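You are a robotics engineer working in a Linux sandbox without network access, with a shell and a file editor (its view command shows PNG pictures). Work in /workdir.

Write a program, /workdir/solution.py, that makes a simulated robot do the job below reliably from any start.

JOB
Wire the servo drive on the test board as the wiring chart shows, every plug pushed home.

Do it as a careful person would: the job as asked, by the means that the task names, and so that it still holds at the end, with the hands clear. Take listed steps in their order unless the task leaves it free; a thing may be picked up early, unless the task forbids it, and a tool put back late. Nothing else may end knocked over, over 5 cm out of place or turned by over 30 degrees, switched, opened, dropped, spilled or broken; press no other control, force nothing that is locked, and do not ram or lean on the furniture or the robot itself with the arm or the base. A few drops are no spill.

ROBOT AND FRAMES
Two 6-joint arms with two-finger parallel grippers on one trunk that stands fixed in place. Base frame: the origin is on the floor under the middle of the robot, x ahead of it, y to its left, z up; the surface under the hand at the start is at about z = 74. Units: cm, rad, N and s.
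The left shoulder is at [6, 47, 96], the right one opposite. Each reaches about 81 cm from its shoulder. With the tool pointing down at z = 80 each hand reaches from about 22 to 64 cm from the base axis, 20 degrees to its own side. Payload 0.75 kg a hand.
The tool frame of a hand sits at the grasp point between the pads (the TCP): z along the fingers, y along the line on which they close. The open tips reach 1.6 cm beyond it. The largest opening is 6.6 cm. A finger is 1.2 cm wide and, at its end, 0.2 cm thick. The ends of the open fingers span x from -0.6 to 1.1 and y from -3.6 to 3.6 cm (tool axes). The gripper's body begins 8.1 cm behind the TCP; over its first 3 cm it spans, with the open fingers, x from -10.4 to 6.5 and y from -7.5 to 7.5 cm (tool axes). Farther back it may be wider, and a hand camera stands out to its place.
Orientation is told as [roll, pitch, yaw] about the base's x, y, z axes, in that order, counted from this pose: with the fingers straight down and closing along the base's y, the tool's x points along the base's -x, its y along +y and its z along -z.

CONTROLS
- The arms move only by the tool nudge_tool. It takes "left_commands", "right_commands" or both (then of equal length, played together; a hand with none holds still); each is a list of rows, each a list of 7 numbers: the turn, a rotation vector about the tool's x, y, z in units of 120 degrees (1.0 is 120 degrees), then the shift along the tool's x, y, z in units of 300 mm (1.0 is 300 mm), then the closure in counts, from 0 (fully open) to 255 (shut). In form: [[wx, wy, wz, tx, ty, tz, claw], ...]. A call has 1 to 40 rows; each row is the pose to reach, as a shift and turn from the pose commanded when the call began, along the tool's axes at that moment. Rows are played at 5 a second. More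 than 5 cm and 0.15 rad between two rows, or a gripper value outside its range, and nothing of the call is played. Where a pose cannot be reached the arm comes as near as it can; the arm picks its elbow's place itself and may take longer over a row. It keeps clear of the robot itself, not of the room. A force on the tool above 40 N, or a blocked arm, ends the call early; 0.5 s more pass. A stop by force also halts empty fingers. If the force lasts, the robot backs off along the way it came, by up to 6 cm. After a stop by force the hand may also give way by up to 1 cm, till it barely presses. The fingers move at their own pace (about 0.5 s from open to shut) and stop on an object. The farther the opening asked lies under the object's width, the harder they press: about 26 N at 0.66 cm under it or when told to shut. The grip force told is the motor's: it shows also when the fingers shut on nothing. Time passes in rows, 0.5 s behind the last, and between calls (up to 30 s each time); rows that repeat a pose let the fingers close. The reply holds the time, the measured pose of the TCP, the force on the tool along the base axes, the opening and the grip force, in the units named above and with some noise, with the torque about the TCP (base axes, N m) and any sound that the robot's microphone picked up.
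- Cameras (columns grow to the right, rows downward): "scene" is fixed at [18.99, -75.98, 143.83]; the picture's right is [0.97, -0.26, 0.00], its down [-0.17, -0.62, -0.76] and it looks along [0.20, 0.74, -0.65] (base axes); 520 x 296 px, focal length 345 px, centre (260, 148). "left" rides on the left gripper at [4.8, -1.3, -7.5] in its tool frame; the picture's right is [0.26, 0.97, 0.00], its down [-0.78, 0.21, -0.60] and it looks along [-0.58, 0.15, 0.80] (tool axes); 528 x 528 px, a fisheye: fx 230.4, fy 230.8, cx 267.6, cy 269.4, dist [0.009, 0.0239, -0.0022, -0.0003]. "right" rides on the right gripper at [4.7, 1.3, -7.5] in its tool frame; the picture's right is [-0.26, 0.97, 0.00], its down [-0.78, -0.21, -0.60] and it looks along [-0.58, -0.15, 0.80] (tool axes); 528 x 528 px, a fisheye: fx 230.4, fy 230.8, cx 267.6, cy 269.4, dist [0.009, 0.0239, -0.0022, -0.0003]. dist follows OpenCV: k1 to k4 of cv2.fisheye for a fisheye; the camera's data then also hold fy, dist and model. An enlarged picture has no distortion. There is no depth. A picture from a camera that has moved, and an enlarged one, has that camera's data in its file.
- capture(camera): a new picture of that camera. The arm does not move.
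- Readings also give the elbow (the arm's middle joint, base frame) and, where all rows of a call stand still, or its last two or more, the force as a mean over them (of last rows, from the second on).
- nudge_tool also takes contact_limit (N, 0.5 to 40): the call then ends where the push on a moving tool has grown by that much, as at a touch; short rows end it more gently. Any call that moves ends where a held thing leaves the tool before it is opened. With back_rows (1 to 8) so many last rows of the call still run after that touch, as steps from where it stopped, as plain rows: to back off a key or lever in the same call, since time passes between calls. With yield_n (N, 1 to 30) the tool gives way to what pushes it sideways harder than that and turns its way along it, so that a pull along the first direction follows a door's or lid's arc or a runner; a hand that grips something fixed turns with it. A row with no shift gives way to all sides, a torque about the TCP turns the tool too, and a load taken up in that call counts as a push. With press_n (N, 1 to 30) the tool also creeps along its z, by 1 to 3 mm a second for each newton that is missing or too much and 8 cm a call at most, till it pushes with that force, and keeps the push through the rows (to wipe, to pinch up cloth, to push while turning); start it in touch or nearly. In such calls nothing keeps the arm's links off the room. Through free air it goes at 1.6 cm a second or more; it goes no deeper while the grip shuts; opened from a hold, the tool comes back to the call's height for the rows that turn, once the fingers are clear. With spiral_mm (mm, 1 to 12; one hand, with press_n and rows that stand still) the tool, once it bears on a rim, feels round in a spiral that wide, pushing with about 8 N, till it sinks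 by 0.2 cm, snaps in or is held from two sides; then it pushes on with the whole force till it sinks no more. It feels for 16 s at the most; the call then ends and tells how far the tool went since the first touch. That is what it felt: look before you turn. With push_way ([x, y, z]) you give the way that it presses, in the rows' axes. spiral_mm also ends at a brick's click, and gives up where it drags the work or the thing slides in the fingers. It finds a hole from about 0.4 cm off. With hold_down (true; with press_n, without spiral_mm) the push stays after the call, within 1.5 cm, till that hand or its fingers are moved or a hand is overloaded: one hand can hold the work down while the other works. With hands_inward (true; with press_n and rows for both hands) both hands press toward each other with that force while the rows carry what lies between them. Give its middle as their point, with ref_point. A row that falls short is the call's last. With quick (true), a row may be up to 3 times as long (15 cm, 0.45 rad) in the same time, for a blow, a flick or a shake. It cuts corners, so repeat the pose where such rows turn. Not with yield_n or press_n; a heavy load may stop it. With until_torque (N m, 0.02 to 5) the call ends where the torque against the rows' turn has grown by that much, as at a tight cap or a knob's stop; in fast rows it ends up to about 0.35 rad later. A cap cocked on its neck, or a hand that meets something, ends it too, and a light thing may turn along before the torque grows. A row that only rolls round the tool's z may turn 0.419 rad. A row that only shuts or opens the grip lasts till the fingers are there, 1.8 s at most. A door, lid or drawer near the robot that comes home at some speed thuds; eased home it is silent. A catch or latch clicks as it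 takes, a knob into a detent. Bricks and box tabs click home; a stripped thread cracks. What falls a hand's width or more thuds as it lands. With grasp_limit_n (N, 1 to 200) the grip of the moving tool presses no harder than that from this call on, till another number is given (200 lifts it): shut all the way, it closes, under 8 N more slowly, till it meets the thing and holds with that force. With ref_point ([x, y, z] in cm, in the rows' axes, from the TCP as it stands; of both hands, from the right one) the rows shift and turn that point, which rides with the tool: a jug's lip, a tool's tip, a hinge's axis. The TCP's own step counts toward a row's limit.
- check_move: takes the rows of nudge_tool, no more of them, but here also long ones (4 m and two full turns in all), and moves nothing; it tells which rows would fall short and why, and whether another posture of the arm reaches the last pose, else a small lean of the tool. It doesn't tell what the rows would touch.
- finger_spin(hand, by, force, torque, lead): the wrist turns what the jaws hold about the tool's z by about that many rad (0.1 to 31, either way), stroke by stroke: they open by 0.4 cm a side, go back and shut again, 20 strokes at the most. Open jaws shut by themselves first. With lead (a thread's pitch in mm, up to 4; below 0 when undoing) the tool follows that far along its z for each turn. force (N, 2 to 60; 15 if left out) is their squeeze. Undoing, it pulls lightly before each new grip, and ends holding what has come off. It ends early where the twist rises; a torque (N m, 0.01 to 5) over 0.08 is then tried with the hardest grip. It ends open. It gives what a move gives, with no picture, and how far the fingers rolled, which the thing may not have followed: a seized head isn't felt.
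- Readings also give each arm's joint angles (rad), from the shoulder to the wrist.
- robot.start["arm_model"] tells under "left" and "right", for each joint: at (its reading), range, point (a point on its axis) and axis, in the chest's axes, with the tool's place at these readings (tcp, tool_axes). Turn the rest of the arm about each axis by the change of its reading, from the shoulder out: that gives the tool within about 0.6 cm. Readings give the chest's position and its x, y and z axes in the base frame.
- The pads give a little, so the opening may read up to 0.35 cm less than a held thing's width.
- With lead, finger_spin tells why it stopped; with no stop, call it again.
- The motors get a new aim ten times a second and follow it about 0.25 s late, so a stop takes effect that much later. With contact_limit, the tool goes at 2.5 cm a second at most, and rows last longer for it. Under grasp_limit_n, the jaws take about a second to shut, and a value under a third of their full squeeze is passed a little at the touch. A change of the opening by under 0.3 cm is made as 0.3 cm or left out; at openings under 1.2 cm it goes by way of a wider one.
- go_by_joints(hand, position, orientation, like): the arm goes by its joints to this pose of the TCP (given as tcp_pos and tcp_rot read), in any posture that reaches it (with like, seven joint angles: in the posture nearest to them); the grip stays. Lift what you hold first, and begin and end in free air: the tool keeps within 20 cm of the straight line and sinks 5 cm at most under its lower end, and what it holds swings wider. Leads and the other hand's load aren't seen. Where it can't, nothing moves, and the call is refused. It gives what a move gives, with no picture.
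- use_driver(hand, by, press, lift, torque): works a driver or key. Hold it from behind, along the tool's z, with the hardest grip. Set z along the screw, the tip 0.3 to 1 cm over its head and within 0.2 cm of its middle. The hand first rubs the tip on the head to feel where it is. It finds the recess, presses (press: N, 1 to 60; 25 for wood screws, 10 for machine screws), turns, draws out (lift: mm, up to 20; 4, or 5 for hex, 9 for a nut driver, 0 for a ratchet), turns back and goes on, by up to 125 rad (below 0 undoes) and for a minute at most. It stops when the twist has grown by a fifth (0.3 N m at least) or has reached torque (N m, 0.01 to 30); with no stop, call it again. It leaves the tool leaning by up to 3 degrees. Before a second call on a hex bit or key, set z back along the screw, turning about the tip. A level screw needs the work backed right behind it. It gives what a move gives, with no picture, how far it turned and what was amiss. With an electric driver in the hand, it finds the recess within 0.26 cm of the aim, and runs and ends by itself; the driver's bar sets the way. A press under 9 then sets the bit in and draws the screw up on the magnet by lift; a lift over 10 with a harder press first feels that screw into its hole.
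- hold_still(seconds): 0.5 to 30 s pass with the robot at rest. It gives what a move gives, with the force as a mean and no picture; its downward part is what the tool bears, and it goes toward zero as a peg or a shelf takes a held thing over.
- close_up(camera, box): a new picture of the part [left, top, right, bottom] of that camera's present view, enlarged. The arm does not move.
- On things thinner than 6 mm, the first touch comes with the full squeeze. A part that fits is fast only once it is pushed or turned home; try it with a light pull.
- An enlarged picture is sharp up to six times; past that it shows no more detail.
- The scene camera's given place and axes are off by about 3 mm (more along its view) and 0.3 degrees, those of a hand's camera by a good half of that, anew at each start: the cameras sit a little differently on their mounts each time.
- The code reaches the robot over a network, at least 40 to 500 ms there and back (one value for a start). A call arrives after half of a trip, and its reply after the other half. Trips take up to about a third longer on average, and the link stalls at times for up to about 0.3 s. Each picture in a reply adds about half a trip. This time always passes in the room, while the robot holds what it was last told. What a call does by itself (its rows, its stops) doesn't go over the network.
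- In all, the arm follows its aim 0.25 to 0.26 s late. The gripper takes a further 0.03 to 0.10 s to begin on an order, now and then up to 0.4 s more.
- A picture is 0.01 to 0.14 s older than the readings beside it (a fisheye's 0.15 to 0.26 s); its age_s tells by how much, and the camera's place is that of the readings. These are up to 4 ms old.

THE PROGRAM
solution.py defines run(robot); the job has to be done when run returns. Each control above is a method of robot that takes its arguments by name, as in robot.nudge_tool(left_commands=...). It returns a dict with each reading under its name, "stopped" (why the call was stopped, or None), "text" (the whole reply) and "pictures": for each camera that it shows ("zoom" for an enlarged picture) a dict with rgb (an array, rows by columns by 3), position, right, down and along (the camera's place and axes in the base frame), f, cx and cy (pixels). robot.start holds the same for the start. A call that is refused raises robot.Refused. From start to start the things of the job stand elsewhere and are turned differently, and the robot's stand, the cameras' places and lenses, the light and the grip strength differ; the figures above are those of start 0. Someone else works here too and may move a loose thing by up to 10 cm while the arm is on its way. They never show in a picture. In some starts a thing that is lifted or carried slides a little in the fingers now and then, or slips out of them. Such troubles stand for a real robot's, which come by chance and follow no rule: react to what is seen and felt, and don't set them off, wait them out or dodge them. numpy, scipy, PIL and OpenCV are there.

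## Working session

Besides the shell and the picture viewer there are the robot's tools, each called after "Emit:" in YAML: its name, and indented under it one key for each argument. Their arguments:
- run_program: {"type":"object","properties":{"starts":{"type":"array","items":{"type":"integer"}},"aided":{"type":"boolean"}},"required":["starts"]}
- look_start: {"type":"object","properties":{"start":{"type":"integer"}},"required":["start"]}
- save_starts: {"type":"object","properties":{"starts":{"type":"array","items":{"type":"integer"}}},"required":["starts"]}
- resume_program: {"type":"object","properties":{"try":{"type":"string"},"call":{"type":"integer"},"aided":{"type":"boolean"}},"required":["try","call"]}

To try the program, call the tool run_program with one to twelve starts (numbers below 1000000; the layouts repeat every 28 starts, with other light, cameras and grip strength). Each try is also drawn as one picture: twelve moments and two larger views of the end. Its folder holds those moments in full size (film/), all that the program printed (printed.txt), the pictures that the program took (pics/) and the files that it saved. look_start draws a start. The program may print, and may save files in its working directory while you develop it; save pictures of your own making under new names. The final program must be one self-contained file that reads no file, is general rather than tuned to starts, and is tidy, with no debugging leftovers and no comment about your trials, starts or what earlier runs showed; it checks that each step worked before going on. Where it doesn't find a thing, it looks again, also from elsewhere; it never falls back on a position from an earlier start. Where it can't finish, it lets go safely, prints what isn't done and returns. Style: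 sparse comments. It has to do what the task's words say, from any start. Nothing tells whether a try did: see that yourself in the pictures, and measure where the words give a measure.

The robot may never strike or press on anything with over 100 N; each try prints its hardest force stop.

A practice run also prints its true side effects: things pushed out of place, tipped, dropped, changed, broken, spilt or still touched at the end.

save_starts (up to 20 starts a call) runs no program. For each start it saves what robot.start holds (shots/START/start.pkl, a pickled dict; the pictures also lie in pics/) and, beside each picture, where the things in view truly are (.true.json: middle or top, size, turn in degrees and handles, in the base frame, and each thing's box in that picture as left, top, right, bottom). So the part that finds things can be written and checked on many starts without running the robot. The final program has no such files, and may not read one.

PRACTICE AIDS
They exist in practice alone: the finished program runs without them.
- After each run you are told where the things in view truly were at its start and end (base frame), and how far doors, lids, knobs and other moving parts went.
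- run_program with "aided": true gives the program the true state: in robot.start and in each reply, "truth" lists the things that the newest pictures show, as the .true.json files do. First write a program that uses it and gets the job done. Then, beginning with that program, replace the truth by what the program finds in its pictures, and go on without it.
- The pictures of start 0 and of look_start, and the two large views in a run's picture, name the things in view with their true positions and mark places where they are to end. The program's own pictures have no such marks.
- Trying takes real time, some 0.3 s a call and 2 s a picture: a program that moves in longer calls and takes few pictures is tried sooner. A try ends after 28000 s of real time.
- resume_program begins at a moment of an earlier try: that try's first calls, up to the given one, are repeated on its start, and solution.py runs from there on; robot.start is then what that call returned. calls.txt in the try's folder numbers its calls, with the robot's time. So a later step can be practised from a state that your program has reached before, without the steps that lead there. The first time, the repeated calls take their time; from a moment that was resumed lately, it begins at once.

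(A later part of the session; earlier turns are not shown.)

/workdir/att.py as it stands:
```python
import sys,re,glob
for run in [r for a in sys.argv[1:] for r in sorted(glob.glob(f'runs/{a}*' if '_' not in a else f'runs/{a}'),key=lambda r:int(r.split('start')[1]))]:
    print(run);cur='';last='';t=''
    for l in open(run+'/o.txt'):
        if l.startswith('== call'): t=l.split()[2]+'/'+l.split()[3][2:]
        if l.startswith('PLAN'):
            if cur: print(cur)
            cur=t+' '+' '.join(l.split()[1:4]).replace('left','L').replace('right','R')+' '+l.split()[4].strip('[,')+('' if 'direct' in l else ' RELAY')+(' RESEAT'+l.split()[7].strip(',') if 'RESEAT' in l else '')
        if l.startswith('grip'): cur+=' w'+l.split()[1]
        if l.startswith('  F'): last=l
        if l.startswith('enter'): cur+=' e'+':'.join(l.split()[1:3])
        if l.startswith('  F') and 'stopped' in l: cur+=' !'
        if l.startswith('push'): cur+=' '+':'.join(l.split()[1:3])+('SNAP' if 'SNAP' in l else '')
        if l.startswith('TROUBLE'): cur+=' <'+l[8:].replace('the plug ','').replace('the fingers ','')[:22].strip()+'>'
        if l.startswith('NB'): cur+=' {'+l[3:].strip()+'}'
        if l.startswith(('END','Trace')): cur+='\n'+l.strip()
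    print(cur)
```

Emit:
run_program:
  starts: [0,1,2,3,4,5,6,7,8,9,10,16]
  aided: true

```text
start 0: the program ran to its end; ended at 861 s after 492 calls; force stops 6, the hardest at 40 N; side effects: none; picture: runs/020_start0/film.png
truly, at the start (base frame, cm): black lead middle [46.7, -7.6, 74.3]; black plug middle [45.5, 11.6, 74.7], turned 3.0 degrees; black plug middle [47.8, -26.9, 74.7], turned -177.0 degrees; yellow lead middle [39.9, -17.6, 74.3]; yellow plug middle [39.5, 1.7, 74.7], turned 1.0 degrees; yellow plug middle [40.0, -36.9, 74.7], turned -179.0 degrees; blue lead middle [35.7, -4.4, 74.4]; blue plug middle [35.0, 14.7, 74.8], turned 7.0 degrees; blue plug middle [31.0, -22.8, 74.8], turned 156.0 degrees; green lead middle [33.9, -15.6, 74.4]; green plug middle [35.5, 3.9, 74.8], turned -5.0 degrees; green plug middle [32.0, -35.1, 74.8], turned 175.0 degrees; red lead middle [30.6, 0.2, 74.3]; red plug middle [32.4, 26.3, 74.8], turned -4.0 degrees; red plug middle [28.5, -25.9, 74.8], turned 177.0 degrees; wiring chart middle [75.0, -1.7, 87.3], turned -89.0 degrees
truly, at the end (base frame, cm): black lead middle [45.2, 6.0, 78.1]; black plug middle [50.8, 19.5, 78.2], turned -89.0 degrees; black plug middle [50.6, 2.7, 78.1], turned -88.0 degrees; yellow lead middle [42.1, 3.5, 76.7]; yellow plug middle [50.8, 14.5, 78.2], turned -89.0 degrees; yellow plug middle [50.8, -1.8, 78.2], turned -89.0 degrees; blue lead middle [46.2, -7.8, 76.5]; blue plug middle [51.1, 1.3, 74.8], turned 179.0 degrees; blue plug middle [50.8, -15.5, 78.2], turned 96.0 degrees; green lead middle [43.6, -19.6, 76.2]; green plug middle [50.8, -10.9, 78.2], turned -92.0 degrees; green plug middle [50.8, -33.4, 78.2], turned -92.0 degrees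; red lead middle [40.7, -24.2, 75.7]; red plug middle [50.8, -6.4, 78.2], turned -90.0 degrees; red plug middle [50.8, -42.0, 78.2], turned -91.0 degrees
Not done: the black lead is not home in a POWER socket.
Not done: the blue lead is not home in a PEDAL socket.

start 1: the program ran to its end; ended at 1028 s after 671 calls; force stops 5, the hardest at 40 N; side effects: none; picture: runs/020_start1/film.png
truly, at the start (base frame, cm): black lead middle [44.8, 6.4, 74.3]; black plug middle [42.8, 25.6, 74.7], turned 6.0 degrees; black plug middle [46.7, -12.8, 74.7], turned -174.0 degrees; yellow lead middle [36.1, -6.5, 74.3]; yellow plug middle [32.2, 12.4, 74.7], turned 12.0 degrees; yellow plug middle [40.0, -25.4, 74.7], turned -166.0 degrees; blue lead middle [39.4, 16.8, 74.4]; blue plug middle [39.0, 36.1, 74.8], turned -1.0 degrees; blue plug middle [40.2, -2.6, 74.8], turned -174.0 degrees; green lead middle [40.9, 2.9, 74.5]; green plug middle [36.2, 21.7, 74.8], turned 5.0 degrees; green plug middle [50.0, -14.2, 74.9], turned -146.0 degrees; red lead middle [28.4, 11.2, 74.3]; red plug middle [28.9, 37.4, 74.8], turned -1.0 degrees; red plug middle [27.6, -14.9, 74.8], turned 179.0 degrees
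truly, at the end (base frame, cm): black lead middle [47.5, 14.9, 77.9]; black plug middle [50.7, 29.4, 78.2], turned -87.0 degrees; black plug middle [50.7, 12.7, 78.1], turned -87.0 degrees; yellow lead middle [47.5, 11.1, 77.4]; yellow plug middle [50.7, 24.4, 78.1], turned -87.0 degrees; yellow plug middle [50.8, 8.2, 78.1], turned -90.0 degrees; blue lead middle [44.4, -1.9, 76.7]; blue plug middle [31.9, 8.3, 74.9], turned -122.0 degrees; blue plug middle [50.8, -15.5, 78.2], turned 88.0 degrees; green lead middle [47.8, -7.2, 77.6]; green plug middle [50.7, -0.9, 78.1], turned -93.0 degrees; green plug middle [50.8, -23.4, 78.2], turned 85.0 degrees; red lead middle [37.0, -16.8, 75.3]; red plug middle [43.1, 4.9, 75.8], turned -46.0 degrees; red plug middle [50.7, -32.0, 78.2], turned -90.0 degrees; wiring chart middle [74.5, 4.7, 87.3], turned -92.0 degrees
Stopped: time cap
Not done: the red lead is not home in a LAMP socket.
Not done: the blue lead is not home in a PEDAL socket.

start 2: the program ran to its end; ended at 1041 s after 668 calls; force stops 8, the hardest at 40 N; side effects: none; picture: runs/020_start2/film.png
truly, at the start (base frame, cm): black lead middle [34.9, -0.9, 74.3]; black plug middle [36.9, 18.3, 74.7], turned -6.0 degrees; black plug middle [32.7, -20.1, 74.7], turned 174.0 degrees; yellow lead middle [34.9, -10.1, 74.4]; yellow plug middle [35.0, 9.2, 74.7], turned -2.0 degrees; yellow plug middle [34.8, -29.4, 74.7], turned 180.0 degrees; blue lead middle [33.1, 12.3, 74.4]; blue plug middle [33.1, 31.6, 74.8], turned 0.0 degrees; blue plug middle [32.9, -7.1, 74.8], turned 180.0 degrees; green lead middle [28.2, -9.6, 74.4]; green plug middle [30.7, 9.8, 74.8], turned -8.0 degrees; green plug middle [25.4, -29.0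, 74.8], turned 172.0 degrees; red lead middle [26.0, 4.0, 74.3]; red plug middle [27.1, 30.1, 74.8], turned -3.0 degrees; red plug middle [24.5, -22.1, 74.8], turned 177.0 degrees; wiring chart middle [69.4, -3.9, 87.3], turned -89.0 degrees
truly, at the end (base frame, cm): black lead middle [36.4, 15.3, 76.0]; black plug middle [45.8, 24.5, 78.2], turned -91.0 degrees; black plug middle [45.7, 7.8, 78.2], turned -89.0 degrees; yellow lead middle [37.6, 9.3, 74.6]; yellow plug middle [39.7, 6.6, 75.0], turned 102.0 degrees; yellow plug middle [44.4, 2.4, 74.8], turned -92.0 degrees; blue lead middle [35.5, -15.7, 76.0]; blue plug middle [45.7, -10.6, 78.1], turned -91.0 degrees; blue plug middle [45.8, -20.5, 78.2], turned -89.0 degrees; green lead middle [36.8, -17.1, 76.8]; green plug middle [45.8, -6.0, 78.2], turned -90.0 degrees; green plug middle [45.8, -28.5, 78.2], turned -91.0 degrees; red lead middle [36.2, -19.3, 76.5]; red plug middle [45.8, -1.4, 78.3], turned -91.0 degrees; red plug middle [45.8, -37.0, 78.1], turned -91.0 degrees; wiring chart middle [69.4, -3.9, 87.3], turned -89.0 degrees
Stopped: time cap
Not done: the yellow lead is not home in a SENSOR socket.
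Not done: the yellow lead is not home in a SENSOR socket.

start 3: the program ran to its end; ended at 649 s after 414 calls; force stops 2, the hardest at 40 N; side effects: none; picture: runs/020_start3/film.png
truly, at the start (base frame, cm): black lead middle [40.3, 9.7, 74.3]; black plug middle [38.7, 28.9, 74.7], turned 4.0 degrees; black plug middle [41.7, -9.6, 74.7], turned -175.0 degrees; yellow lead middle [32.9, -6.3, 74.3]; yellow plug middle [29.7, 12.8, 74.7], turned 9.0 degrees; yellow plug middle [36.0, -25.3, 74.7], turned -171.0 degrees; blue lead middle [39.9, -6.3, 74.4]; blue plug middle [37.7, 12.9, 74.8], turned 6.0 degrees; blue plug middle [41.8, -25.6, 74.8], turned -174.0 degrees; green lead middle [31.0, -13.6, 74.4]; green plug middle [28.7, 5.8, 74.8], turned 6.0 degrees; green plug middle [33.1, -33.1, 74.8], turned -174.0 degrees; red lead middle [26.8, 2.2, 74.3]; red plug middle [28.6, 28.2, 74.8], turned -4.0 degrees; red plug middle [24.8, -23.9, 74.8], turned 176.0 degrees; wiring chart middle [68.7, -4.0, 87.3], turned -88.0 degrees
truly, at the end (base frame, cm): black lead middle [36.2, 16.0, 76.1]; black plug middle [45.8, 24.5, 78.1], turned -90.0 degrees; black plug middle [45.7, 7.8, 78.2], turned -89.0 degrees; yellow lead middle [36.2, 8.0, 75.7]; yellow plug middle [45.8, 19.5, 78.2], turned -89.0 degrees; yellow plug middle [43.7, -4.5, 74.8], turned -100.0 degrees; blue lead middle [36.2, -12.5, 77.3]; blue plug middle [45.7, -10.6, 78.1], turned -91.0 degrees; blue plug middle [45.7, -20.5, 78.2], turned -91.0 degrees; green lead middle [40.4, -13.4, 77.5]; green plug middle [45.8, -6.0, 78.1], turned -92.0 degrees; green plug middle [45.7, -28.4, 78.2], turned -93.0 degrees; red lead middle [35.8, -19.1, 75.8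]; red plug middle [45.8, -1.4, 78.1], turned -91.0 degrees; red plug middle [45.7, -37.0, 78.2], turned -91.0 degrees
Not done: the yellow lead is not home in a SENSOR socket.

start 4: the program ran to its end; ended at 623 s after 388 calls; force stops 1, the hardest at 40 N; side effects: none; picture: runs/020_start4/film.png
truly, at the start (base frame, cm): black lead middle [44.3, 8.4, 74.4]; black plug middle [43.4, 27.7, 74.7], turned 4.0 degrees; black plug middle [43.0, -10.8, 74.8], turned 170.0 degrees; yellow lead middle [45.1, -10.2, 74.3]; yellow plug middle [41.3, 8.7, 74.7], turned 16.0 degrees; yellow plug middle [47.4, -29.4, 74.7], turned -173.0 degrees; blue lead middle [43.2, 16.0, 74.5]; blue plug middle [38.8, 34.8, 74.8], turned 10.0 degrees; blue plug middle [47.3, -2.9, 74.8], turned -174.0 degrees; green lead middle [35.1, -0.4, 74.4]; green plug middle [34.6, 19.1, 74.8], turned -1.0 degrees; green plug middle [36.6, -20.0, 74.8], turned -176.0 degrees; red lead middle [32.2, 12.3, 74.3]; red plug middle [32.3, 38.5, 74.8], turned 0.0 degrees; red plug middle [31.8, -13.8, 74.8], turned 179.0 degrees
truly, at the end (base frame, cm): black lead middle [41.8, 24.1, 76.0]; black plug middle [50.7, 34.5, 78.2], turned -89.0 degrees; black plug middle [50.7, 17.7, 78.2], turned -87.0 degrees; yellow lead middle [41.5, 19.4, 77.1]; yellow plug middle [50.8, 29.5, 78.1], turned -89.0 degrees; yellow plug middle [50.8, 13.2, 78.2], turned -89.0 degrees; blue lead middle [43.5, 9.4, 76.1]; blue plug middle [50.8, -0.6, 78.1], turned 101.0 degrees; blue plug middle [50.5, 7.5, 74.8], turned -157.0 degrees; green lead middle [42.0, -7.4, 76.1]; green plug middle [50.8, 3.9, 78.2], turned -88.0 degrees; green plug middle [50.8, -18.5, 78.2],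 turned -90.0 degrees; red lead middle [40.6, -8.9, 76.2]; red plug middle [50.8, 8.6, 78.2], turned -90.0 degrees; red plug middle [50.8, -27.0, 78.2], turned -91.0 degrees; wiring chart middle [74.4, 5.8, 87.3], turned -91.0 degrees
Not done: the blue lead is not home in a PEDAL socket.

start 5: the program ran to its end; ended at 783 s after 491 calls; force stops 4, the hardest at 40 N; side effects: none; picture: runs/020_start5/film.png
truly, at the start (base frame, cm): black lead middle [47.4, 7.5, 74.3]; black plug middle [48.7, 26.8, 74.7], turned -4.0 degrees; black plug middle [45.5, -11.7, 74.7], turned 174.0 degrees; yellow lead middle [48.0, -5.9, 74.3]; yellow plug middle [50.7, 13.2, 74.7], turned -14.0 degrees; yellow plug middle [46.9, -25.2, 74.7], turned 178.0 degrees; blue lead middle [37.9, 14.1, 74.4]; blue plug middle [37.7, 33.4, 74.8], turned 0.0 degrees; blue plug middle [40.7, -4.9, 74.8], turned -163.0 degrees; green lead middle [29.4, -5.3, 74.4]; green plug middle [27.9, 14.2, 74.8], turned 4.0 degrees; green plug middle [30.7, -24.8, 74.8], turned -176.0 degrees; red lead middle [35.3, 5.2, 74.3]; red plug middle [33.1, 31.3, 74.8], turned 5.0 degrees; red plug middle [37.3, -20.9, 74.8], turned -175.0 degrees
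truly, at the end (base frame, cm): black lead middle [40.5, 19.9, 75.2]; black plug middle [48.4, 32.6, 74.7], turned -55.0 degrees; black plug middle [50.8, 12.8, 78.2], turned -89.0 degrees; yellow lead middle [40.1, 14.0, 75.3]; yellow plug middle [48.5, 25.0, 74.7], turned -64.0 degrees; yellow plug middle [50.7, 8.2, 78.1], turned -89.0 degrees; blue lead middle [40.7, -10.4, 76.0]; blue plug middle [50.8, -5.6, 78.2], turned -90.0 degrees; blue plug middle [50.8, -15.5, 78.1], turned -90.0 degrees; green lead middle [41.7, -12.1, 76.4]; green plug middle [50.4, -0.9, 78.0], turned -94.0 degrees; green plug middle [50.8, -23.5, 78.1], turned -91.0 degrees; red lead middle [40.3, -14.0, 76.5]; red plug middle [50.8, 3.6, 78.2], turned 85.0 degrees; red plug middle [50.8, -32.0, 78.1], turned -81.0 degrees
Not done: the black lead is not home in a POWER socket.
Not done: the yellow lead is not home in a SENSOR socket.
Not done: the green lead is not home in a KEYS socket.

start 6: the program ran to its end; ended at 898 s after 509 calls; force stops 3, the hardest at 40 N; side effects: none; picture: runs/020_start6/film.png
truly, at the start (base frame, cm): black lead middle [42.4, 5.3, 74.4]; black plug middle [43.9, 24.6, 74.7], turned -5.0 degrees; black plug middle [39.6, -13.7, 74.8], turned 165.0 degrees; yellow lead middle [38.0, -18.2, 74.3]; yellow plug middle [38.4, 1.1, 74.7], turned -1.0 degrees; yellow plug middle [37.4, -37.4, 74.7], turned 179.0 degrees; blue lead middle [40.7, -1.3, 74.3]; blue plug middle [38.0, 17.8, 74.8], turned 7.0 degrees; blue plug middle [43.0, -20.5, 74.8], turned -178.0 degrees; green lead middle [30.6, -21.2, 74.4]; green plug middle [29.5, -1.6, 74.8], turned 3.0 degrees; green plug middle [31.3, -40.8, 74.8], turned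 -177.0 degrees; red lead middle [31.0, -1.3, 74.3]; red plug middle [28.2, 24.7, 74.8], turned 6.0 degrees; red plug middle [33.5, -27.3, 74.8], turned -174.0 degrees; wiring chart middle [68.7, -7.0, 87.3], turned -89.0 degrees
truly, at the end (base frame, cm): black lead middle [40.9, 7.1, 75.2]; black plug middle [43.9, 24.0, 74.7], turned -11.0 degrees; black plug middle [45.7, 2.7, 78.1], turned -87.0 degrees; yellow lead middle [39.4, 1.9, 77.2]; yellow plug middle [45.8, 14.5, 78.2], turned -89.0 degrees; yellow plug middle [45.8, -1.8, 78.1], turned -90.0 degrees; blue lead middle [38.9, -15.3, 76.7]; blue plug middle [45.8, -15.6, 78.2], turned -91.0 degrees; blue plug middle [45.8, -25.5, 78.2], turned -91.0 degrees; green lead middle [36.9, -23.3, 77.6]; green plug middle [45.8, -11.1, 78.2], turned -88.0 degrees; green plug middle [45.7, -33.4, 78.2], turned -92.0 degrees; red lead middle [39.8, -22.2, 77.7]; red plug middle [45.8, -6.4, 78.2], turned 89.0 degrees; red plug middle [45.8, -42.0, 78.2], turned 92.0 degrees; wiring chart middle [68.7, -7.0, 87.3], turned -89.0 degrees
Not done: the black lead is not home in a POWER socket.

start 7: the program ran to its end; ended at 820 s after 465 calls; force stops 2, the hardest at 40 N; side effects: none; picture: runs/020_start7/film.png
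truly, at the start (base frame, cm): black lead middle [37.2, 3.2, 74.5]; black plug middle [39.0, 22.3, 74.7], turned 1.0 degrees; black plug middle [33.9, -15.7, 74.7], turned 173.0 degrees; yellow lead middle [35.7, 2.2, 74.4]; yellow plug middle [30.1, 20.7, 74.7], turned 11.0 degrees; yellow plug middle [41.1, -16.2, 74.7], turned -166.0 degrees; blue lead middle [34.3, 11.5, 74.4]; blue plug middle [35.0, 30.8, 74.8], turned -2.0 degrees; blue plug middle [33.5, -7.8, 74.8], turned -177.0 degrees; green lead middle [30.0, -14.0, 74.4]; green plug middle [30.4, 5.5, 74.8], turned -2.0 degrees; green plug middle [29.4, -33.6, 74.8], turned 178.0 degrees; red lead middle [25.8, 11.0, 74.3]; red plug middle [25.9, 37.1, 74.8], turned -1.0 degrees; red plug middle [25.3, -15.2, 74.8], turned 179.0 degrees
truly, at the end (base frame, cm): black lead middle [37.7, 18.9, 80.9]; black plug middle [45.7, 29.4, 78.2], turned -87.0 degrees; black plug middle [45.6, 12.7, 78.2], turned -86.0 degrees; yellow lead middle [37.1, 13.2, 77.7]; yellow plug middle [45.7, 24.5, 78.2], turned -91.0 degrees; yellow plug middle [45.8, 8.1, 78.2], turned -87.0 degrees; blue lead middle [35.7, -11.4, 76.0]; blue plug middle [45.8, -5.6, 78.1], turned -91.0 degrees; blue plug middle [45.8, -15.5, 78.2], turned -90.0 degrees; green lead middle [36.8, -12.2, 76.6]; green plug middle [45.7, -1.0, 78.1], turned -90.0 degrees; green plug middle [45.8, -23.5, 78.1], turned -90.0 degrees; red lead middle [35.4, -14.2, 76.2]; red plug middle [45.8, 3.6, 78.2], turned -89.0 degrees; red plug middle [45.8, -32.0, 78.2], turned -90.0 degrees; wiring chart middle [69.2, 6.2, 87.3], turned -88.0 degrees
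Not done: the black lead is not home in a POWER socket.

start 8: the program ran to its end; ended at 1024 s after 548 calls; force stops 10, the hardest at 40 N; side effects: none; picture: runs/020_start8/film.png
truly, at the start (base frame, cm): black lead middle [40.7, 7.0, 74.3]; black plug middle [41.8, 26.3, 74.7], turned -3.0 degrees; black plug middle [39.5, -12.3, 74.7], turned 177.0 degrees; yellow lead middle [32.9, 2.0, 74.3]; yellow plug middle [30.5, 21.2, 74.7], turned 7.0 degrees; yellow plug middle [35.3, -17.1, 74.7], turned -172.0 degrees; blue lead middle [36.3, 13.2, 74.4]; blue plug middle [37.2, 32.6, 74.8], turned -3.0 degrees; blue plug middle [35.3, -6.1, 74.8], turned 179.0 degrees; green lead middle [31.3, -7.5, 74.4]; green plug middle [30.1, 12.0, 74.8], turned 3.0 degrees; green plug middle [32.3, -27.1, 74.8], turned -177.0 degrees; red lead middle [26.4, 9.7, 74.3]; red plug middle [27.0, 35.9, 74.8], turned -2.0 degrees; red plug middle [25.6, -16.4, 74.8], turned 179.0 degrees
truly, at the end (base frame, cm): black lead middle [40.0, 11.2, 76.0]; black plug middle [39.1, 24.2, 74.9], turned -70.0 degrees; black plug middle [45.7, 12.7, 78.2], turned -88.0 degrees; yellow lead middle [37.2, 13.5, 76.3]; yellow plug middle [45.8, 24.4, 78.2], turned -88.0 degrees; yellow plug middle [45.7, 8.2, 78.1], turned -89.0 degrees; blue lead middle [35.6, -10.8, 76.2]; blue plug middle [45.8, -5.6, 78.1], turned -91.0 degrees; blue plug middle [45.8, -15.5, 78.2], turned -90.0 degrees; green lead middle [42.7, -7.7, 77.4]; green plug middle [45.4, -0.8, 78.0], turned -100.0 degrees; green plug middle [45.8, -23.4, 78.2], turned -92.0 degrees; red lead middle [28.0, 0.1, 75.1]; red plug middle [45.7, 3.6, 78.1], turned -89.0 degrees; red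 plug middle [35.5, -11.6, 74.8], turned -109.0 degrees
Stopped: time cap
Not done: the black lead is not home in a POWER socket.
Not done: the red lead is not home in a LAMP socket.
Not done: the green lead is not home in a KEYS socket.

start 9: the program ran to its end; ended at 674 s after 415 calls; force stops 0; side effects: none; picture: runs/020_start9/film.png
truly, at the start (base frame, cm): black lead middle [41.2, 0.7, 74.3]; black plug middle [40.0, 20.0, 74.7], turned 2.0 degrees; black plug middle [43.8, -18.3, 74.7], turned -167.0 degrees; yellow lead middle [41.4, -21.0, 74.3]; yellow plug middle [43.8, -1.8, 74.7], turned -7.0 degrees; yellow plug middle [38.9, -40.1, 74.7], turned 173.0 degrees; blue lead middle [33.1, 3.1, 74.4]; blue plug middle [33.0, 22.5, 74.8], turned 0.0 degrees; blue plug middle [32.9, -16.2, 74.8], turned 180.0 degrees; green lead middle [28.2, -14.7, 74.4]; green plug middle [30.4, 4.8, 74.8], turned -7.0 degrees; green plug middle [25.6, -34.1, 74.8], turned 173.0 degrees; red lead middle [26.1, 0.8, 74.3]; red plug middle [29.0, 26.8, 74.8], turned -7.0 degrees; red plug middle [22.9, -25.2, 74.8], turned 173.0 degrees; wiring chart middle [69.6, -13.2, 87.3], turned -88.0 degrees
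truly, at the end (base frame, cm): black lead middle [36.6, 9.6, 76.0]; black plug middle [45.8, 19.5, 78.2], turned -90.0 degrees; black plug middle [45.6, 2.7, 78.1], turned -87.0 degrees; yellow lead middle [36.9, -2.5, 75.3]; yellow plug middle [45.1, -0.1, 74.7], turned 148.0 degrees; yellow plug middle [45.8, -1.7, 78.2], turned -92.0 degrees; blue lead middle [35.6, -21.1, 76.0]; blue plug middle [45.8, -15.6, 78.1], turned -91.0 degrees; blue plug middle [45.8, -25.5, 78.1], turned -90.0 degrees; green lead middle [36.8, -22.2, 76.7]; green plug middle [45.8, -11.0, 78.1], turned -91.0 degrees; green plug middle [45.8, -33.5, 78.2], turned -91.0 degrees; red lead middle [35.4, -24.2, 76.3]; red plug middle [45.8, -6.4, 78.2], turned -90.0 degrees; red plug middle [45.8, -42.0, 78.1], turned -90.0 degrees; wiring chart middle [69.6, -13.2, 87.3], turned -88.0 degrees
Not done: the black lead is not home in a POWER socket.
Not done: the yellow lead is not home in a SENSOR socket.

start 10: the program ran to its end; ended at 1030 s after 547 calls; force stops 4, the hardest at 40 N; side effects: none; picture: runs/020_start10/film.png
truly, at the start (base frame, cm): black lead middle [42.8, 3.2, 74.3]; black plug middle [41.9, 22.5, 74.7], turned 3.0 degrees; black plug middle [43.6, -16.0, 74.7], turned -177.0 degrees; yellow lead middle [38.5, -16.0, 74.3]; yellow plug middle [36.1, 3.2, 74.7], turned 7.0 degrees; yellow plug middle [40.8, -35.1, 74.7], turned -173.0 degrees; blue lead middle [32.5, 6.6, 74.4]; blue plug middle [33.2, 25.9, 74.8], turned -2.0 degrees; blue plug middle [31.6, -12.8, 74.8], turned 179.0 degrees; green lead middle [28.3, -19.2, 74.4]; green plug middle [24.9, -0.2, 74.8], turned 21.0 degrees; green plug middle [27.6, -38.8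, 74.8], turned 176.0 degrees; red lead middle [31.4, 1.1, 74.3]; red plug middle [29.2, 27.2, 74.8], turned 4.0 degrees; red plug middle [33.2, -25.0, 74.8], turned -175.0 degrees
truly, at the end (base frame, cm): black lead middle [37.6, 12.6, 77.2]; black plug middle [45.7, 24.5, 78.2], turned -91.0 degrees; black plug middle [45.6, 7.8, 78.2], turned -89.0 degrees; yellow lead middle [37.9, 7.3, 77.8]; yellow plug middle [45.7, 19.4, 78.2], turned -87.0 degrees; yellow plug middle [45.7, 3.3, 78.2], turned -93.0 degrees; blue lead middle [35.3, -10.4, 75.9]; blue plug middle [41.8, 2.2, 75.5], turned -77.0 degrees; blue plug middle [45.8, -20.5, 78.2], turned -91.0 degrees; green lead middle [37.0, -17.3, 76.1]; green plug middle [45.8, -6.0, 78.2], turned -90.0 degrees; green plug middle [45.8, -28.5, 78.1], turned -90.0 degrees; red lead middle [35.7, -19.1, 75.9]; red plug middle [45.8, -1.4, 78.1], turned -90.0 degrees; red plug middle [45.8, -37.0, 78.2], turned -91.0 degrees
Stopped: time cap
Not done: the blue lead is not home in a PEDAL socket.

start 16: the program ran to its end; ended at 784 s after 508 calls; force stops 6, the hardest at 48 N; side effects: none; picture: runs/020_start16/film.png
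truly, at the start (base frame, cm): black lead middle [40.9, 9.8, 74.3]; black plug middle [40.0, 29.1, 74.7], turned 2.0 degrees; black plug middle [41.7, -9.5, 74.7], turned -178.0 degrees; yellow lead middle [38.6, -8.1, 74.3]; yellow plug middle [39.1, 11.2, 74.7], turned -2.0 degrees; yellow plug middle [38.0, -27.4, 74.7], turned 178.0 degrees; blue lead middle [35.5, 8.7, 74.4]; blue plug middle [35.5, 28.1, 74.8], turned 0.0 degrees; blue plug middle [35.3, -10.6, 74.8], turned 180.0 degrees; green lead middle [28.2, -10.8, 74.4]; green plug middle [27.6, 8.8, 74.8], turned 1.0 degrees; green plug middle [28.5, -30.4, 74.8], turned -179.0 degrees; red lead middle [24.3, 5.7, 74.3]; red plug middle [24.7, 31.8, 74.8], turned -1.0 degrees; red plug middle [23.7, -20.5, 74.8], turned 179.0 degrees; wiring chart middle [68.9, -5.4, 87.3], turned -90.0 degrees
truly, at the end (base frame, cm): black lead middle [39.3, 11.3, 77.9]; black plug middle [45.7, 24.4, 78.2], turned -87.0 degrees; black plug middle [45.7, 7.8, 78.3], turned -91.0 degrees; yellow lead middle [39.5, 6.3, 76.9]; yellow plug middle [45.8, 19.4, 78.2], turned -87.0 degrees; yellow plug middle [45.7, 3.1, 78.1], turned -87.0 degrees; blue lead middle [38.3, -10.5, 75.5]; blue plug middle [44.9, -9.6, 75.4], turned -23.0 degrees; blue plug middle [45.7, -20.5, 78.1], turned -90.0 degrees; green lead middle [37.0, -17.3, 76.0]; green plug middle [45.8, -6.0, 78.1], turned -91.0 degrees; green plug middle [45.8, -28.5, 78.1], turned -90.0 degrees; red lead middle [35.6, -19.3, 75.8]; red plug middle [45.8, -1.4, 78.1], turned -91.0 degrees; red plug middle [45.8, -37.0, 78.2], turned -90.0 degrees; wiring chart middle [68.9, -5.4, 87.3], turned -90.0 degrees
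Not done: the blue lead is not home in a PEDAL socket.
```

```bash
cd /workdir && python3 att.py 020 | sed 's/ RESEAT/ RS/; s/ e[0-9]*:/ e/g' | cut -c1-130
```

```text
runs/020_start0
27/56 green -27.09 R 0.5 w1.48 e0.52 15:1.16SNAP
58/112 green -4.6 R 0.5 w1.63 e0.35 18:1.14SNAP
89/173 black 25.87 L 0.3 w2.09 e0.44 21:1.07SNAP
121/231 yellow 4.6 R 0.72 w1.48 e0.47 15:1.06SNAP
151/286 yellow 20.87 L 0.4 w1.48 e0.31 24:0.96SNAP
182/339 black 9.2 R 0.3 RELAY w2.28
202/378 black 9.2 L 0.72 w2.09 e0.34 ! 27:0.54
235/436 black 9.2 L 0.6 RSnp.float64(-2.9) w0.46 ! 15:1.15
250/459 black 9.2 L 0.72 RSnp.float64(-0.55)
256/470 red -35.53 R 0.5 w1.44 e0.49 24:1.62SNAP
289/525 red 0.0 R 0.6 w1.44 e0.32 ! 24:0.78
322/585 red 0.0 R 0.5 RSnp.float64(-0.55) w1.44 ! 27:0.68
340/614 red 0.0 R 0.5 RSnp.float64(-2.9) w0.27 ! 18:0.74
355/639 red 0.0 R 0.5 RSnp.float64(-2.9) w0.57 ! 27:0.94
374/669 red 0.0 R 0.6 RSnp.float64(-0.55) w1.48 27:1.05SNAP
393/701 blue -9.2 R 0.5 w1.48 e0.5 18:1.11SNAP
END t=861 calls 492
runs/020_start1
27/49 black 25.87 L 0.5 w2.07 e-0.21 e0.32 36:0.91SNAP
73/116 black 9.2 L 0.5 w2.07 e0.33 18:0.87SNAP
104/166 yellow 20.87 L 0.5 w1.48 e-0.08 e0.32 18:0.94SNAP
139/216 yellow 4.6 L 0.5 w1.48 e0.36 18:0.84SNAP
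171/267 green -4.6 L 0.72 w1.43 e0.39 15:0.83SNAP
201/317 green -27.09 R 0.15 RELAY w1.46
221/351 green -27.09 R 0.3 w1.46 e0.03 e0.3 ! 36:0.61
270/421 green -27.09 R 0.5 RSnp.float64(-2.9) w0.45 ! 36:0.45
291/447 green -27.09 R 0.5 RSnp.float64(-0.55) w1.46 21:1.07SNAP
306/465 blue -19.12 R 0.3 w1.46 e0.41 24:1.05SNAP
343/521 blue -9.2 L 0.15 RELAY w1.46
361/550 blue -9.2 R 0.72 <is not where it was se>
376/580 blue -9.2 L 0.5 RELAY <is out of reach>
391/605 red 0.0 L 0.72 w1.46 e-0.11 e-0.23 e-0.22 e-0.23 e-0.23 e-0.24 <does not go in>
453/706 red 0.0 L 0.72 w1.46 e-0.09 e-0.3 e-0.22 e-0.52 e-0.28 e-0.3 <does not go in>
523/820 red -35.53 R 0.5 w1.46 e0.26 ! 33:0.4
561/871 red -35.53 R 0.72 RSnp.float64(-0.55) w1.46 ! 21:0.83
578/894 red -35.53 R 0.5 RSnp.float64(-2.9) w0.56 ! 24:0.97
594/912 red -35.53 R 0.5 RSnp.float64(-0.55) w1.46 18:1.12SNAP
609/931 red 0.0 L 0.72 w1.46 e-0.1 e-0.02 e-0.08 e-0.03 e-0.14 e0.05 <does not go in>
END t=1028 calls 671
runs/020_start2
27/50 black 25.87 L 0.5 w2.09 e0.32 21:1.24SNAP
58/102 black 9.2 L 0.5 w2.18 e0.37 18:1.01SNAP
87/154 yellow 4.6 L 0.72 RELAY w1.3
105/185 yellow 4.6 L 0.5 w1.3 e0.05 e0.31 ! 30:0.44
147/250 yellow 4.6 L 0.5 RSnp.float64(-0.55)
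154/258 yellow 4.6 L 0.5 w1.3 e0.2 e0.4 ! 24:0.45
196/321 yellow 4.6 L 0.6 RSnp.float64(-2.9)
203/330 blue -19.12 R 0.3 w1.46 e0.33 18:1.11SNAP
234/377 blue -9.2 R 0.5 w1.48 e0.45 21:1.02SNAP
265/426 yellow 20.87 L 0.5 w1.3 e0.41 ! 24:0.57
296/483 yellow 20.87 L 0.5 RSnp.float64(-0.55)
303/490 green -4.6 R 0.5 w1.45 e0.49 24:1.14SNAP
337/543 green -27.09 R 0.5 w1.43 e0.41 18:1.32SNAP
367/591 yellow 20.87 L 0.5 w1.31 e0.37 ! 21:0.43
396/638 yellow 20.87 L 0.5 RSnp.float64(-0.55)
403/645 yellow 20.87 L 0.5 w1.3 e0.46 30:1.51
438/701 yellow 20.87 L 0.4 RSnp.float64(-0.55)
444/707 red -35.53 R 0.5 w1.45 e0.48 18:1.38SNAP
474/757 red 0.0 R 0.6 w1.46 e0.34 21:1.15SNAP
505/809 yellow 4.6 L 0.6 w1.3 e0.49 ! 24:0.99
536/857 yellow 4.6 L 0.6 RSnp.float64(-2.9)
543/866 yellow 4.6 L 0.5 w1.3 e0.18 e0.27 ! 21:0.22
587/928 yellow 4.6 L 0.6 RSnp.float64(-2.9)
594/937 yellow 20.87 L 0.5 w1.3 e0.31 ! 30:0.31
628/985 yellow 20.87 L 0.6 RSnp.float64(-0.55)
635/992 yellow 4.6 L 0.5 w1.3 e0.32 ! 33:0.7
END t=1041 calls 668
runs/020_start3
27/48 blue -19.12 R 0.4 w1.48 e0.48 15:1.02SNAP
58/98 blue -9.2 R 0.5 w1.48 e0.53 15:1.04SNAP
87/143 black 25.87 L 0.5 w2.07 e0.42 12:0.78SNAP
114/187 black 9.2 L 0.5 w2.07 e0.36 12:0.61SNAP
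143/235 green -27.09 R 0.5 w1.48 e0.51 18:1.05SNAP
174/282 green -4.6 R 0.5 w1.48 e0.3 21:1.24SNAP
206/334 yellow 4.6 R 0.72 w1.52 <stopped in row 16 (rig>
227/372 yellow 4.6 L 0.72 <is out of reach>
241/395 yellow 20.87 L 0.5 w1.55 e0.34 18:0.78SNAP
269/436 yellow 4.6 L 0.72 w0.33 <did not close on alone>
284/461 red -35.53 R 0.5 w1.44 e0.53 15:1.09SNAP
317/516 red 0.0 R 0.72 w1.48 e0.56 18:1.13SNAP
END t=649 calls 414
runs/020_start4
27/52 black 25.87 L 0.4 w2.09 e0.31 24:1.06SNAP
56/100 black 9.2 L 0.5 w2.09 e0.23 e0.42 ! 27:0.89
101/173 black 9.2 L 0.5 RSnp.float64(-2.9) w0.49 12:1.06SNAP
115/192 yellow 20.87 L 0.3 w1.48 e0.32 21:0.99SNAP
145/241 yellow 4.6 L 0.5 w1.48 e0.4 18:1.08SNAP
174/289 green -27.09 R 0.5 w1.44 e0.3 15:1.14SNAP
204/340 green -4.6 L 0.72 w1.44 e0.5 24:1.27SNAP
235/390 blue -9.2 L 0.72 w1.44 e0.59 15:1.13SNAP
264/438 red 0.0 L 0.5 w1.44 e0.31 15:1.13SNAP
292/485 red -35.53 R 0.5 w1.44 e0.35 18:1.29SNAP
END t=623 calls 388
runs/020_start5
27/50 black 25.87 L 0.5 <is out of reach>
40/74 black 25.87 L 0.5 <is out of reach>
53/99 black 9.2 L 0.72 w2.1 e0.45 15:1.01SNAP
80/144 yellow 4.6 R 0.4 RELAY w1.5
100/182 yellow 4.6 L 0.5 w1.5 e0.33 24:0.8SNAP
133/237 blue -19.12 R 0.3 w1.48 e0.32 21:1.1SNAP
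165/288 blue -9.2 R 0.6 w1.45 e0.38 ! 24:0.56
201/348 blue -9.2 R 0.6 RSnp.float64(-0.55) w1.45 24:1.03SNAP
218/374 red -35.53 R 0.5 w1.48 e0.3 18:0.98SNAP
249/421 red 0.0 L 0.72 w1.48 e0.19 e0.59 18:1.17SNAP
289/481 green -27.09 R 0.5 w1.48 e0.39 24:1.16SNAP
321/530 green -4.6 R 0.72 w1.48 e0.39 ! 21:0.65
354/584 green -4.6 R 0.72 RSnp.float64(-2.9) w0.25 ! 27:0.83
373/613 green -4.6 R 0.72 RSnp.float64(-2.9) w0.0 ! 18:1.44
389/639 green -4.6 R 0.72 RSnp.float64(-2.9) w0.28 ! 30:0.73
409/670 green -4.6 R 0.72 RSnp.float64(-2.9) w0.0 18:1.63
END t=783 calls 491
runs/020_start6
27/55 yellow 4.6 R 0.6 w1.49 e0.4 15:0.98SNAP
58/114 yellow 20.87 L 0.5 w1.29 e0.02 e-0.01 e0.04 e0.03 e0.02 e0.01 <does not go in>
121/230 yellow 20.87 L 0.5 w1.95 <did not close on alone>
136/260 black 9.2 L 0.6 w2.08 e0.56 0:0.56SNAP
165/316 blue -19.12 R 0.5 w1.42 e0.38 ! 33:1.66
203/384 blue -19.12 R 0.5 RSnp.float64(-2.9) w0.59 18:1.29SNAP
218/407 blue -9.2 R 0.5 w1.42 e0.33 15:1.15SNAP
247/460 yellow 20.87 L 0.5 w1.49 e-0.09 e0.37 15:0.9SNAP
286/528 green -27.09 R 0.5 w1.45 e0.32 18:1.02SNAP
315/578 green -4.6 R 0.5 w1.45 e0.3 ! 21:0.77
345/631 green -4.6 R 0.5 RSnp.float64(-0.55) w1.45 21:1.05SNAP
362/660 red 0.0 R 0.5 w1.45 e0.4 18:1.1SNAP
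394/719 red -35.53 R 0.6 w1.45 e0.54 ! 21:0.82
427/776 red -35.53 R 0.6 RSnp.float64(-0.55) w1.42 24:1.43SNAP
END t=897 calls 509
runs/020_start7
27/55 black 25.87 L 0.5 w2.09 e0.51 21:1.07SNAP
56/107 black 9.2 L 0.5 w2.14 e0.37 ! 30:0.77
89/162 black 9.2 L 0.5 RSnp.float64(-0.55)
96/172 yellow 20.87 L 0.5 w1.49 e0.33 15:0.81SNAP
123/221 yellow 4.6 L 0.5 w1.49 e0.35 18:0.98SNAP
154/280 blue -19.12 R 0.5 w1.48 e0.48 18:1.06SNAP
188/342 blue -9.2 R 0.5 w1.46 e0.31 21:1.11SNAP
223/407 green -4.6 R 0.72 w1.48 e0.37 ! 21:0.79
255/466 green -4.6 R 0.72 RSnp.float64(-0.55) w1.48 ! 30:0.84
274/498 green -4.6 R 0.6 RSnp.float64(-0.55) w1.48 12:1.04SNAP
288/524 green -27.09 R 0.5 w1.48 e0.45 18:1.07SNAP
319/577 red 0.0 L 0.5 w1.46 e0.37 18:1.04SNAP
348/630 red -35.53 R 0.0 RELAY w1.48
368/667 red -35.53 R 0.5 w1.48 e0.54 18:1.18SNAP
END t=819 calls 465
runs/020_start8
27/59 yellow 4.6 L 0.72 w1.5 e0.33 ! 24:0.67
57/116 yellow 4.6 L 0.5 RSnp.float64(-2.9) w0.2 ! 21:0.54
75/145 yellow 4.6 L 0.5 RSnp.float64(-2.9) w0.2 30:1.38SNAP
93/175 black 9.2 L 0.6 <is out of reach>
107/204 yellow 20.87 L 0.5 w1.5 e0.16 e0.49 18:1.02SNAP
146/274 black 9.2 L 0.6 <is out of reach>
159/301 green -27.09 R 0.5 w1.46 e0.41 21:1.38SNAP
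190/361 green -4.6 R 0.6 w1.46 e0.08 e0.12 e0.14 e0.41 ! 21:0.81
247/469 green -4.6 R 0.6 RSnp.float64(-0.55) w1.46 ! 21:0.78
263/498 green -4.6 R 0.5 RSnp.float64(-2.9) w0.2 ! 21:0.73
279/526 green -4.6 R 0.5 RSnp.float64(-2.9) w0.27 ! 30:0.69
299/562 green -4.6 R 0.6 RSnp.float64(-0.55) w1.46 ! 24:1.01
317/595 black 9.2 L 0.5 w2.07 e0.26 ! 21:1.24SNAP
349/655 black 25.87 L 0.3 w2.07 e0.27 ! 27:0.24
386/721 black 25.87 L 0.6 RSnp.float64(-0.55)
393/730 blue -19.12 R 0.5 w1.46 e0.47 15:1.31SNAP
423/788 blue -9.2 R 0.5 w1.46 e0.6 15:1.17SNAP
454/848 black 25.87 L 0.5 <is not where it was se>
467/872 black 25.87 L 0.5 <is not where it was se>
480/897 red 0.0 L 0.5 w1.46 e0.41 ! 27:0.95
514/962 red 0.0 L 0.5 RSnp.float64(-0.55) w1.46 12:0.92SNAP
528/985 red -35.53 R 0.15 RELAY w1.46
END t=1023 calls 548
runs/020_start9
27/50 yellow 4.6 R 0.4 w1.48 e0.32 18:0.93SNAP
57/103 black 25.87 L 0.4 w2.08 e0.31 21:1.11SNAP
86/150 black 9.2 L 0.6 w2.08 e0.38 ! 30:0.68
120/203 black 9.2 L 0.6 RSnp.float64(-2.9)
127/212 blue -19.12 R 0.5 w1.46 e0.34 18:1.13SNAP
157/260 blue -9.2 R 0.5 w1.46 e0.46 21:1.15SNAP
189/312 green -4.6 R 0.5 w1.46 e0.4 18:1.03SNAP
220/363 green -27.09 R 0.5 w1.44 e0.42 15:1.17SNAP
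249/412 red 0.0 L 0.5 RELAY w1.46
267/445 red 0.0 R 0.5 w1.46 e0.45 18:1.04SNAP
298/497 red -35.53 R 0.4 RELAY w1.44
318/536 red -35.53 R 0.5 w1.46 e0.44 21:1.29SNAP
END t=674 calls 415
runs/020_start10
27/56 yellow 4.6 R 0.72 <is out of reach>
42/86 black 25.87 L 0.4 w2.08 e0.39 18:0.93SNAP
70/137 black 9.2 L 0.5 w2.08 e0.42 18:0.97SNAP
99/188 yellow 20.87 L 0.3 w1.48 e0.44 15:0.91SNAP
127/237 yellow 4.6 L 0.5 w1.48 e0.31 18:0.89SNAP
156/291 red -35.53 R 0.5 w1.44 e0.31 21:1.22SNAP
186/343 red 0.0 R 0.6 w1.44 e0.32 18:1.12SNAP
216/399 green -27.09 R 0.5 w1.44 e0.32 21:1.18SNAP
246/452 green -4.6 R 0.6 w1.44 e0.39 ! 27:0.6
281/515 green -4.6 R 0.5 RSnp.float64(-0.55) w1.48 30:1.24SNAP
301/549 blue -19.12 R 0.5 w1.44 e0.5 18:1.06SNAP
333/608 blue -9.2 R 0.5 w1.48 <stopped in row 10 (rig>
354/648 blue -9.2 R 0.5 w1.44 <stopped in row 6 (righ>
376/689 blue -9.2 R 0.5 w1.48 <stopped in row 8 (righ>
397/728 blue -9.2 R 0.5 <is not where it was se>
413/759 blue -9.2 R 0.5 <is not where it was se>
428/789 blue -9.2 R 0.5 <is not where it was se>
443/820 blue -9.2 R 0.5 <is not where it was se>
458/849 blue -9.2 R 0.5 <is not where it was se>
473/880 blue -9.2 R 0.5 <is not where it was se>
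488/910 blue -9.2 R 0.5 <is not where it was se>
503/940 blue -9.2 R 0.5 <is not where it was se>
518/970 blue -9.2 R 0.5 <is not where it was se>
533/1000 blue -9.2 R 0.5 <is not where it was se>
END t=1029 calls 547
runs/020_start16
27/49 yellow 20.87 L 0.5 w1.5 e0.43 15:1.0SNAP
54/95 yellow 4.6 L 0.5 w1.47 e0.31 ! 33:0.86SNAP
88/146 black 25.87 L 0.4 w2.1 e0.31 18:1.09SNAP
118/194 black 9.2 L 0.5 w2.06 e0.4 18:0.84SNAP
150/246 blue -19.12 R 0.5 w1.47 e0.49 15:1.07SNAP
181/296 blue -9.2 R 0.5 w1.57 <stopped in row 10 (rig>
202/333 blue -9.2 R 0.5 w1.44 e0.37 ! 21:0.39
236/387 blue -9.2 R 0.5 RSnp.float64(-0.55)
242/396 green -27.09 R 0.5 w1.47 e0.43 18:1.14SNAP
273/444 green -4.6 R 0.5 w1.47 e0.38 18:1.17SNAP
305/498 red -35.53 R 0.72 w1.47 e0.43 ! 33:0.71
343/559 red -35.53 R 0.6 RSnp.float64(-2.9) w0.0 ! 18:0.94
358/579 red -35.53 R 0.5 RSnp.float64(-0.55) w1.44 ! 21:0.78
373/598 red -35.53 R 0.5 RSnp.float64(-0.55) w1.44 21:1.38SNAP
388/616 red 0.0 R 0.6 w1.47 e0.47 ! 30:0.79
425/674 red 0.0 R 0.6 RSnp.float64(-0.55) w1.47 24:1.06SNAP
END t=784 calls 508
```

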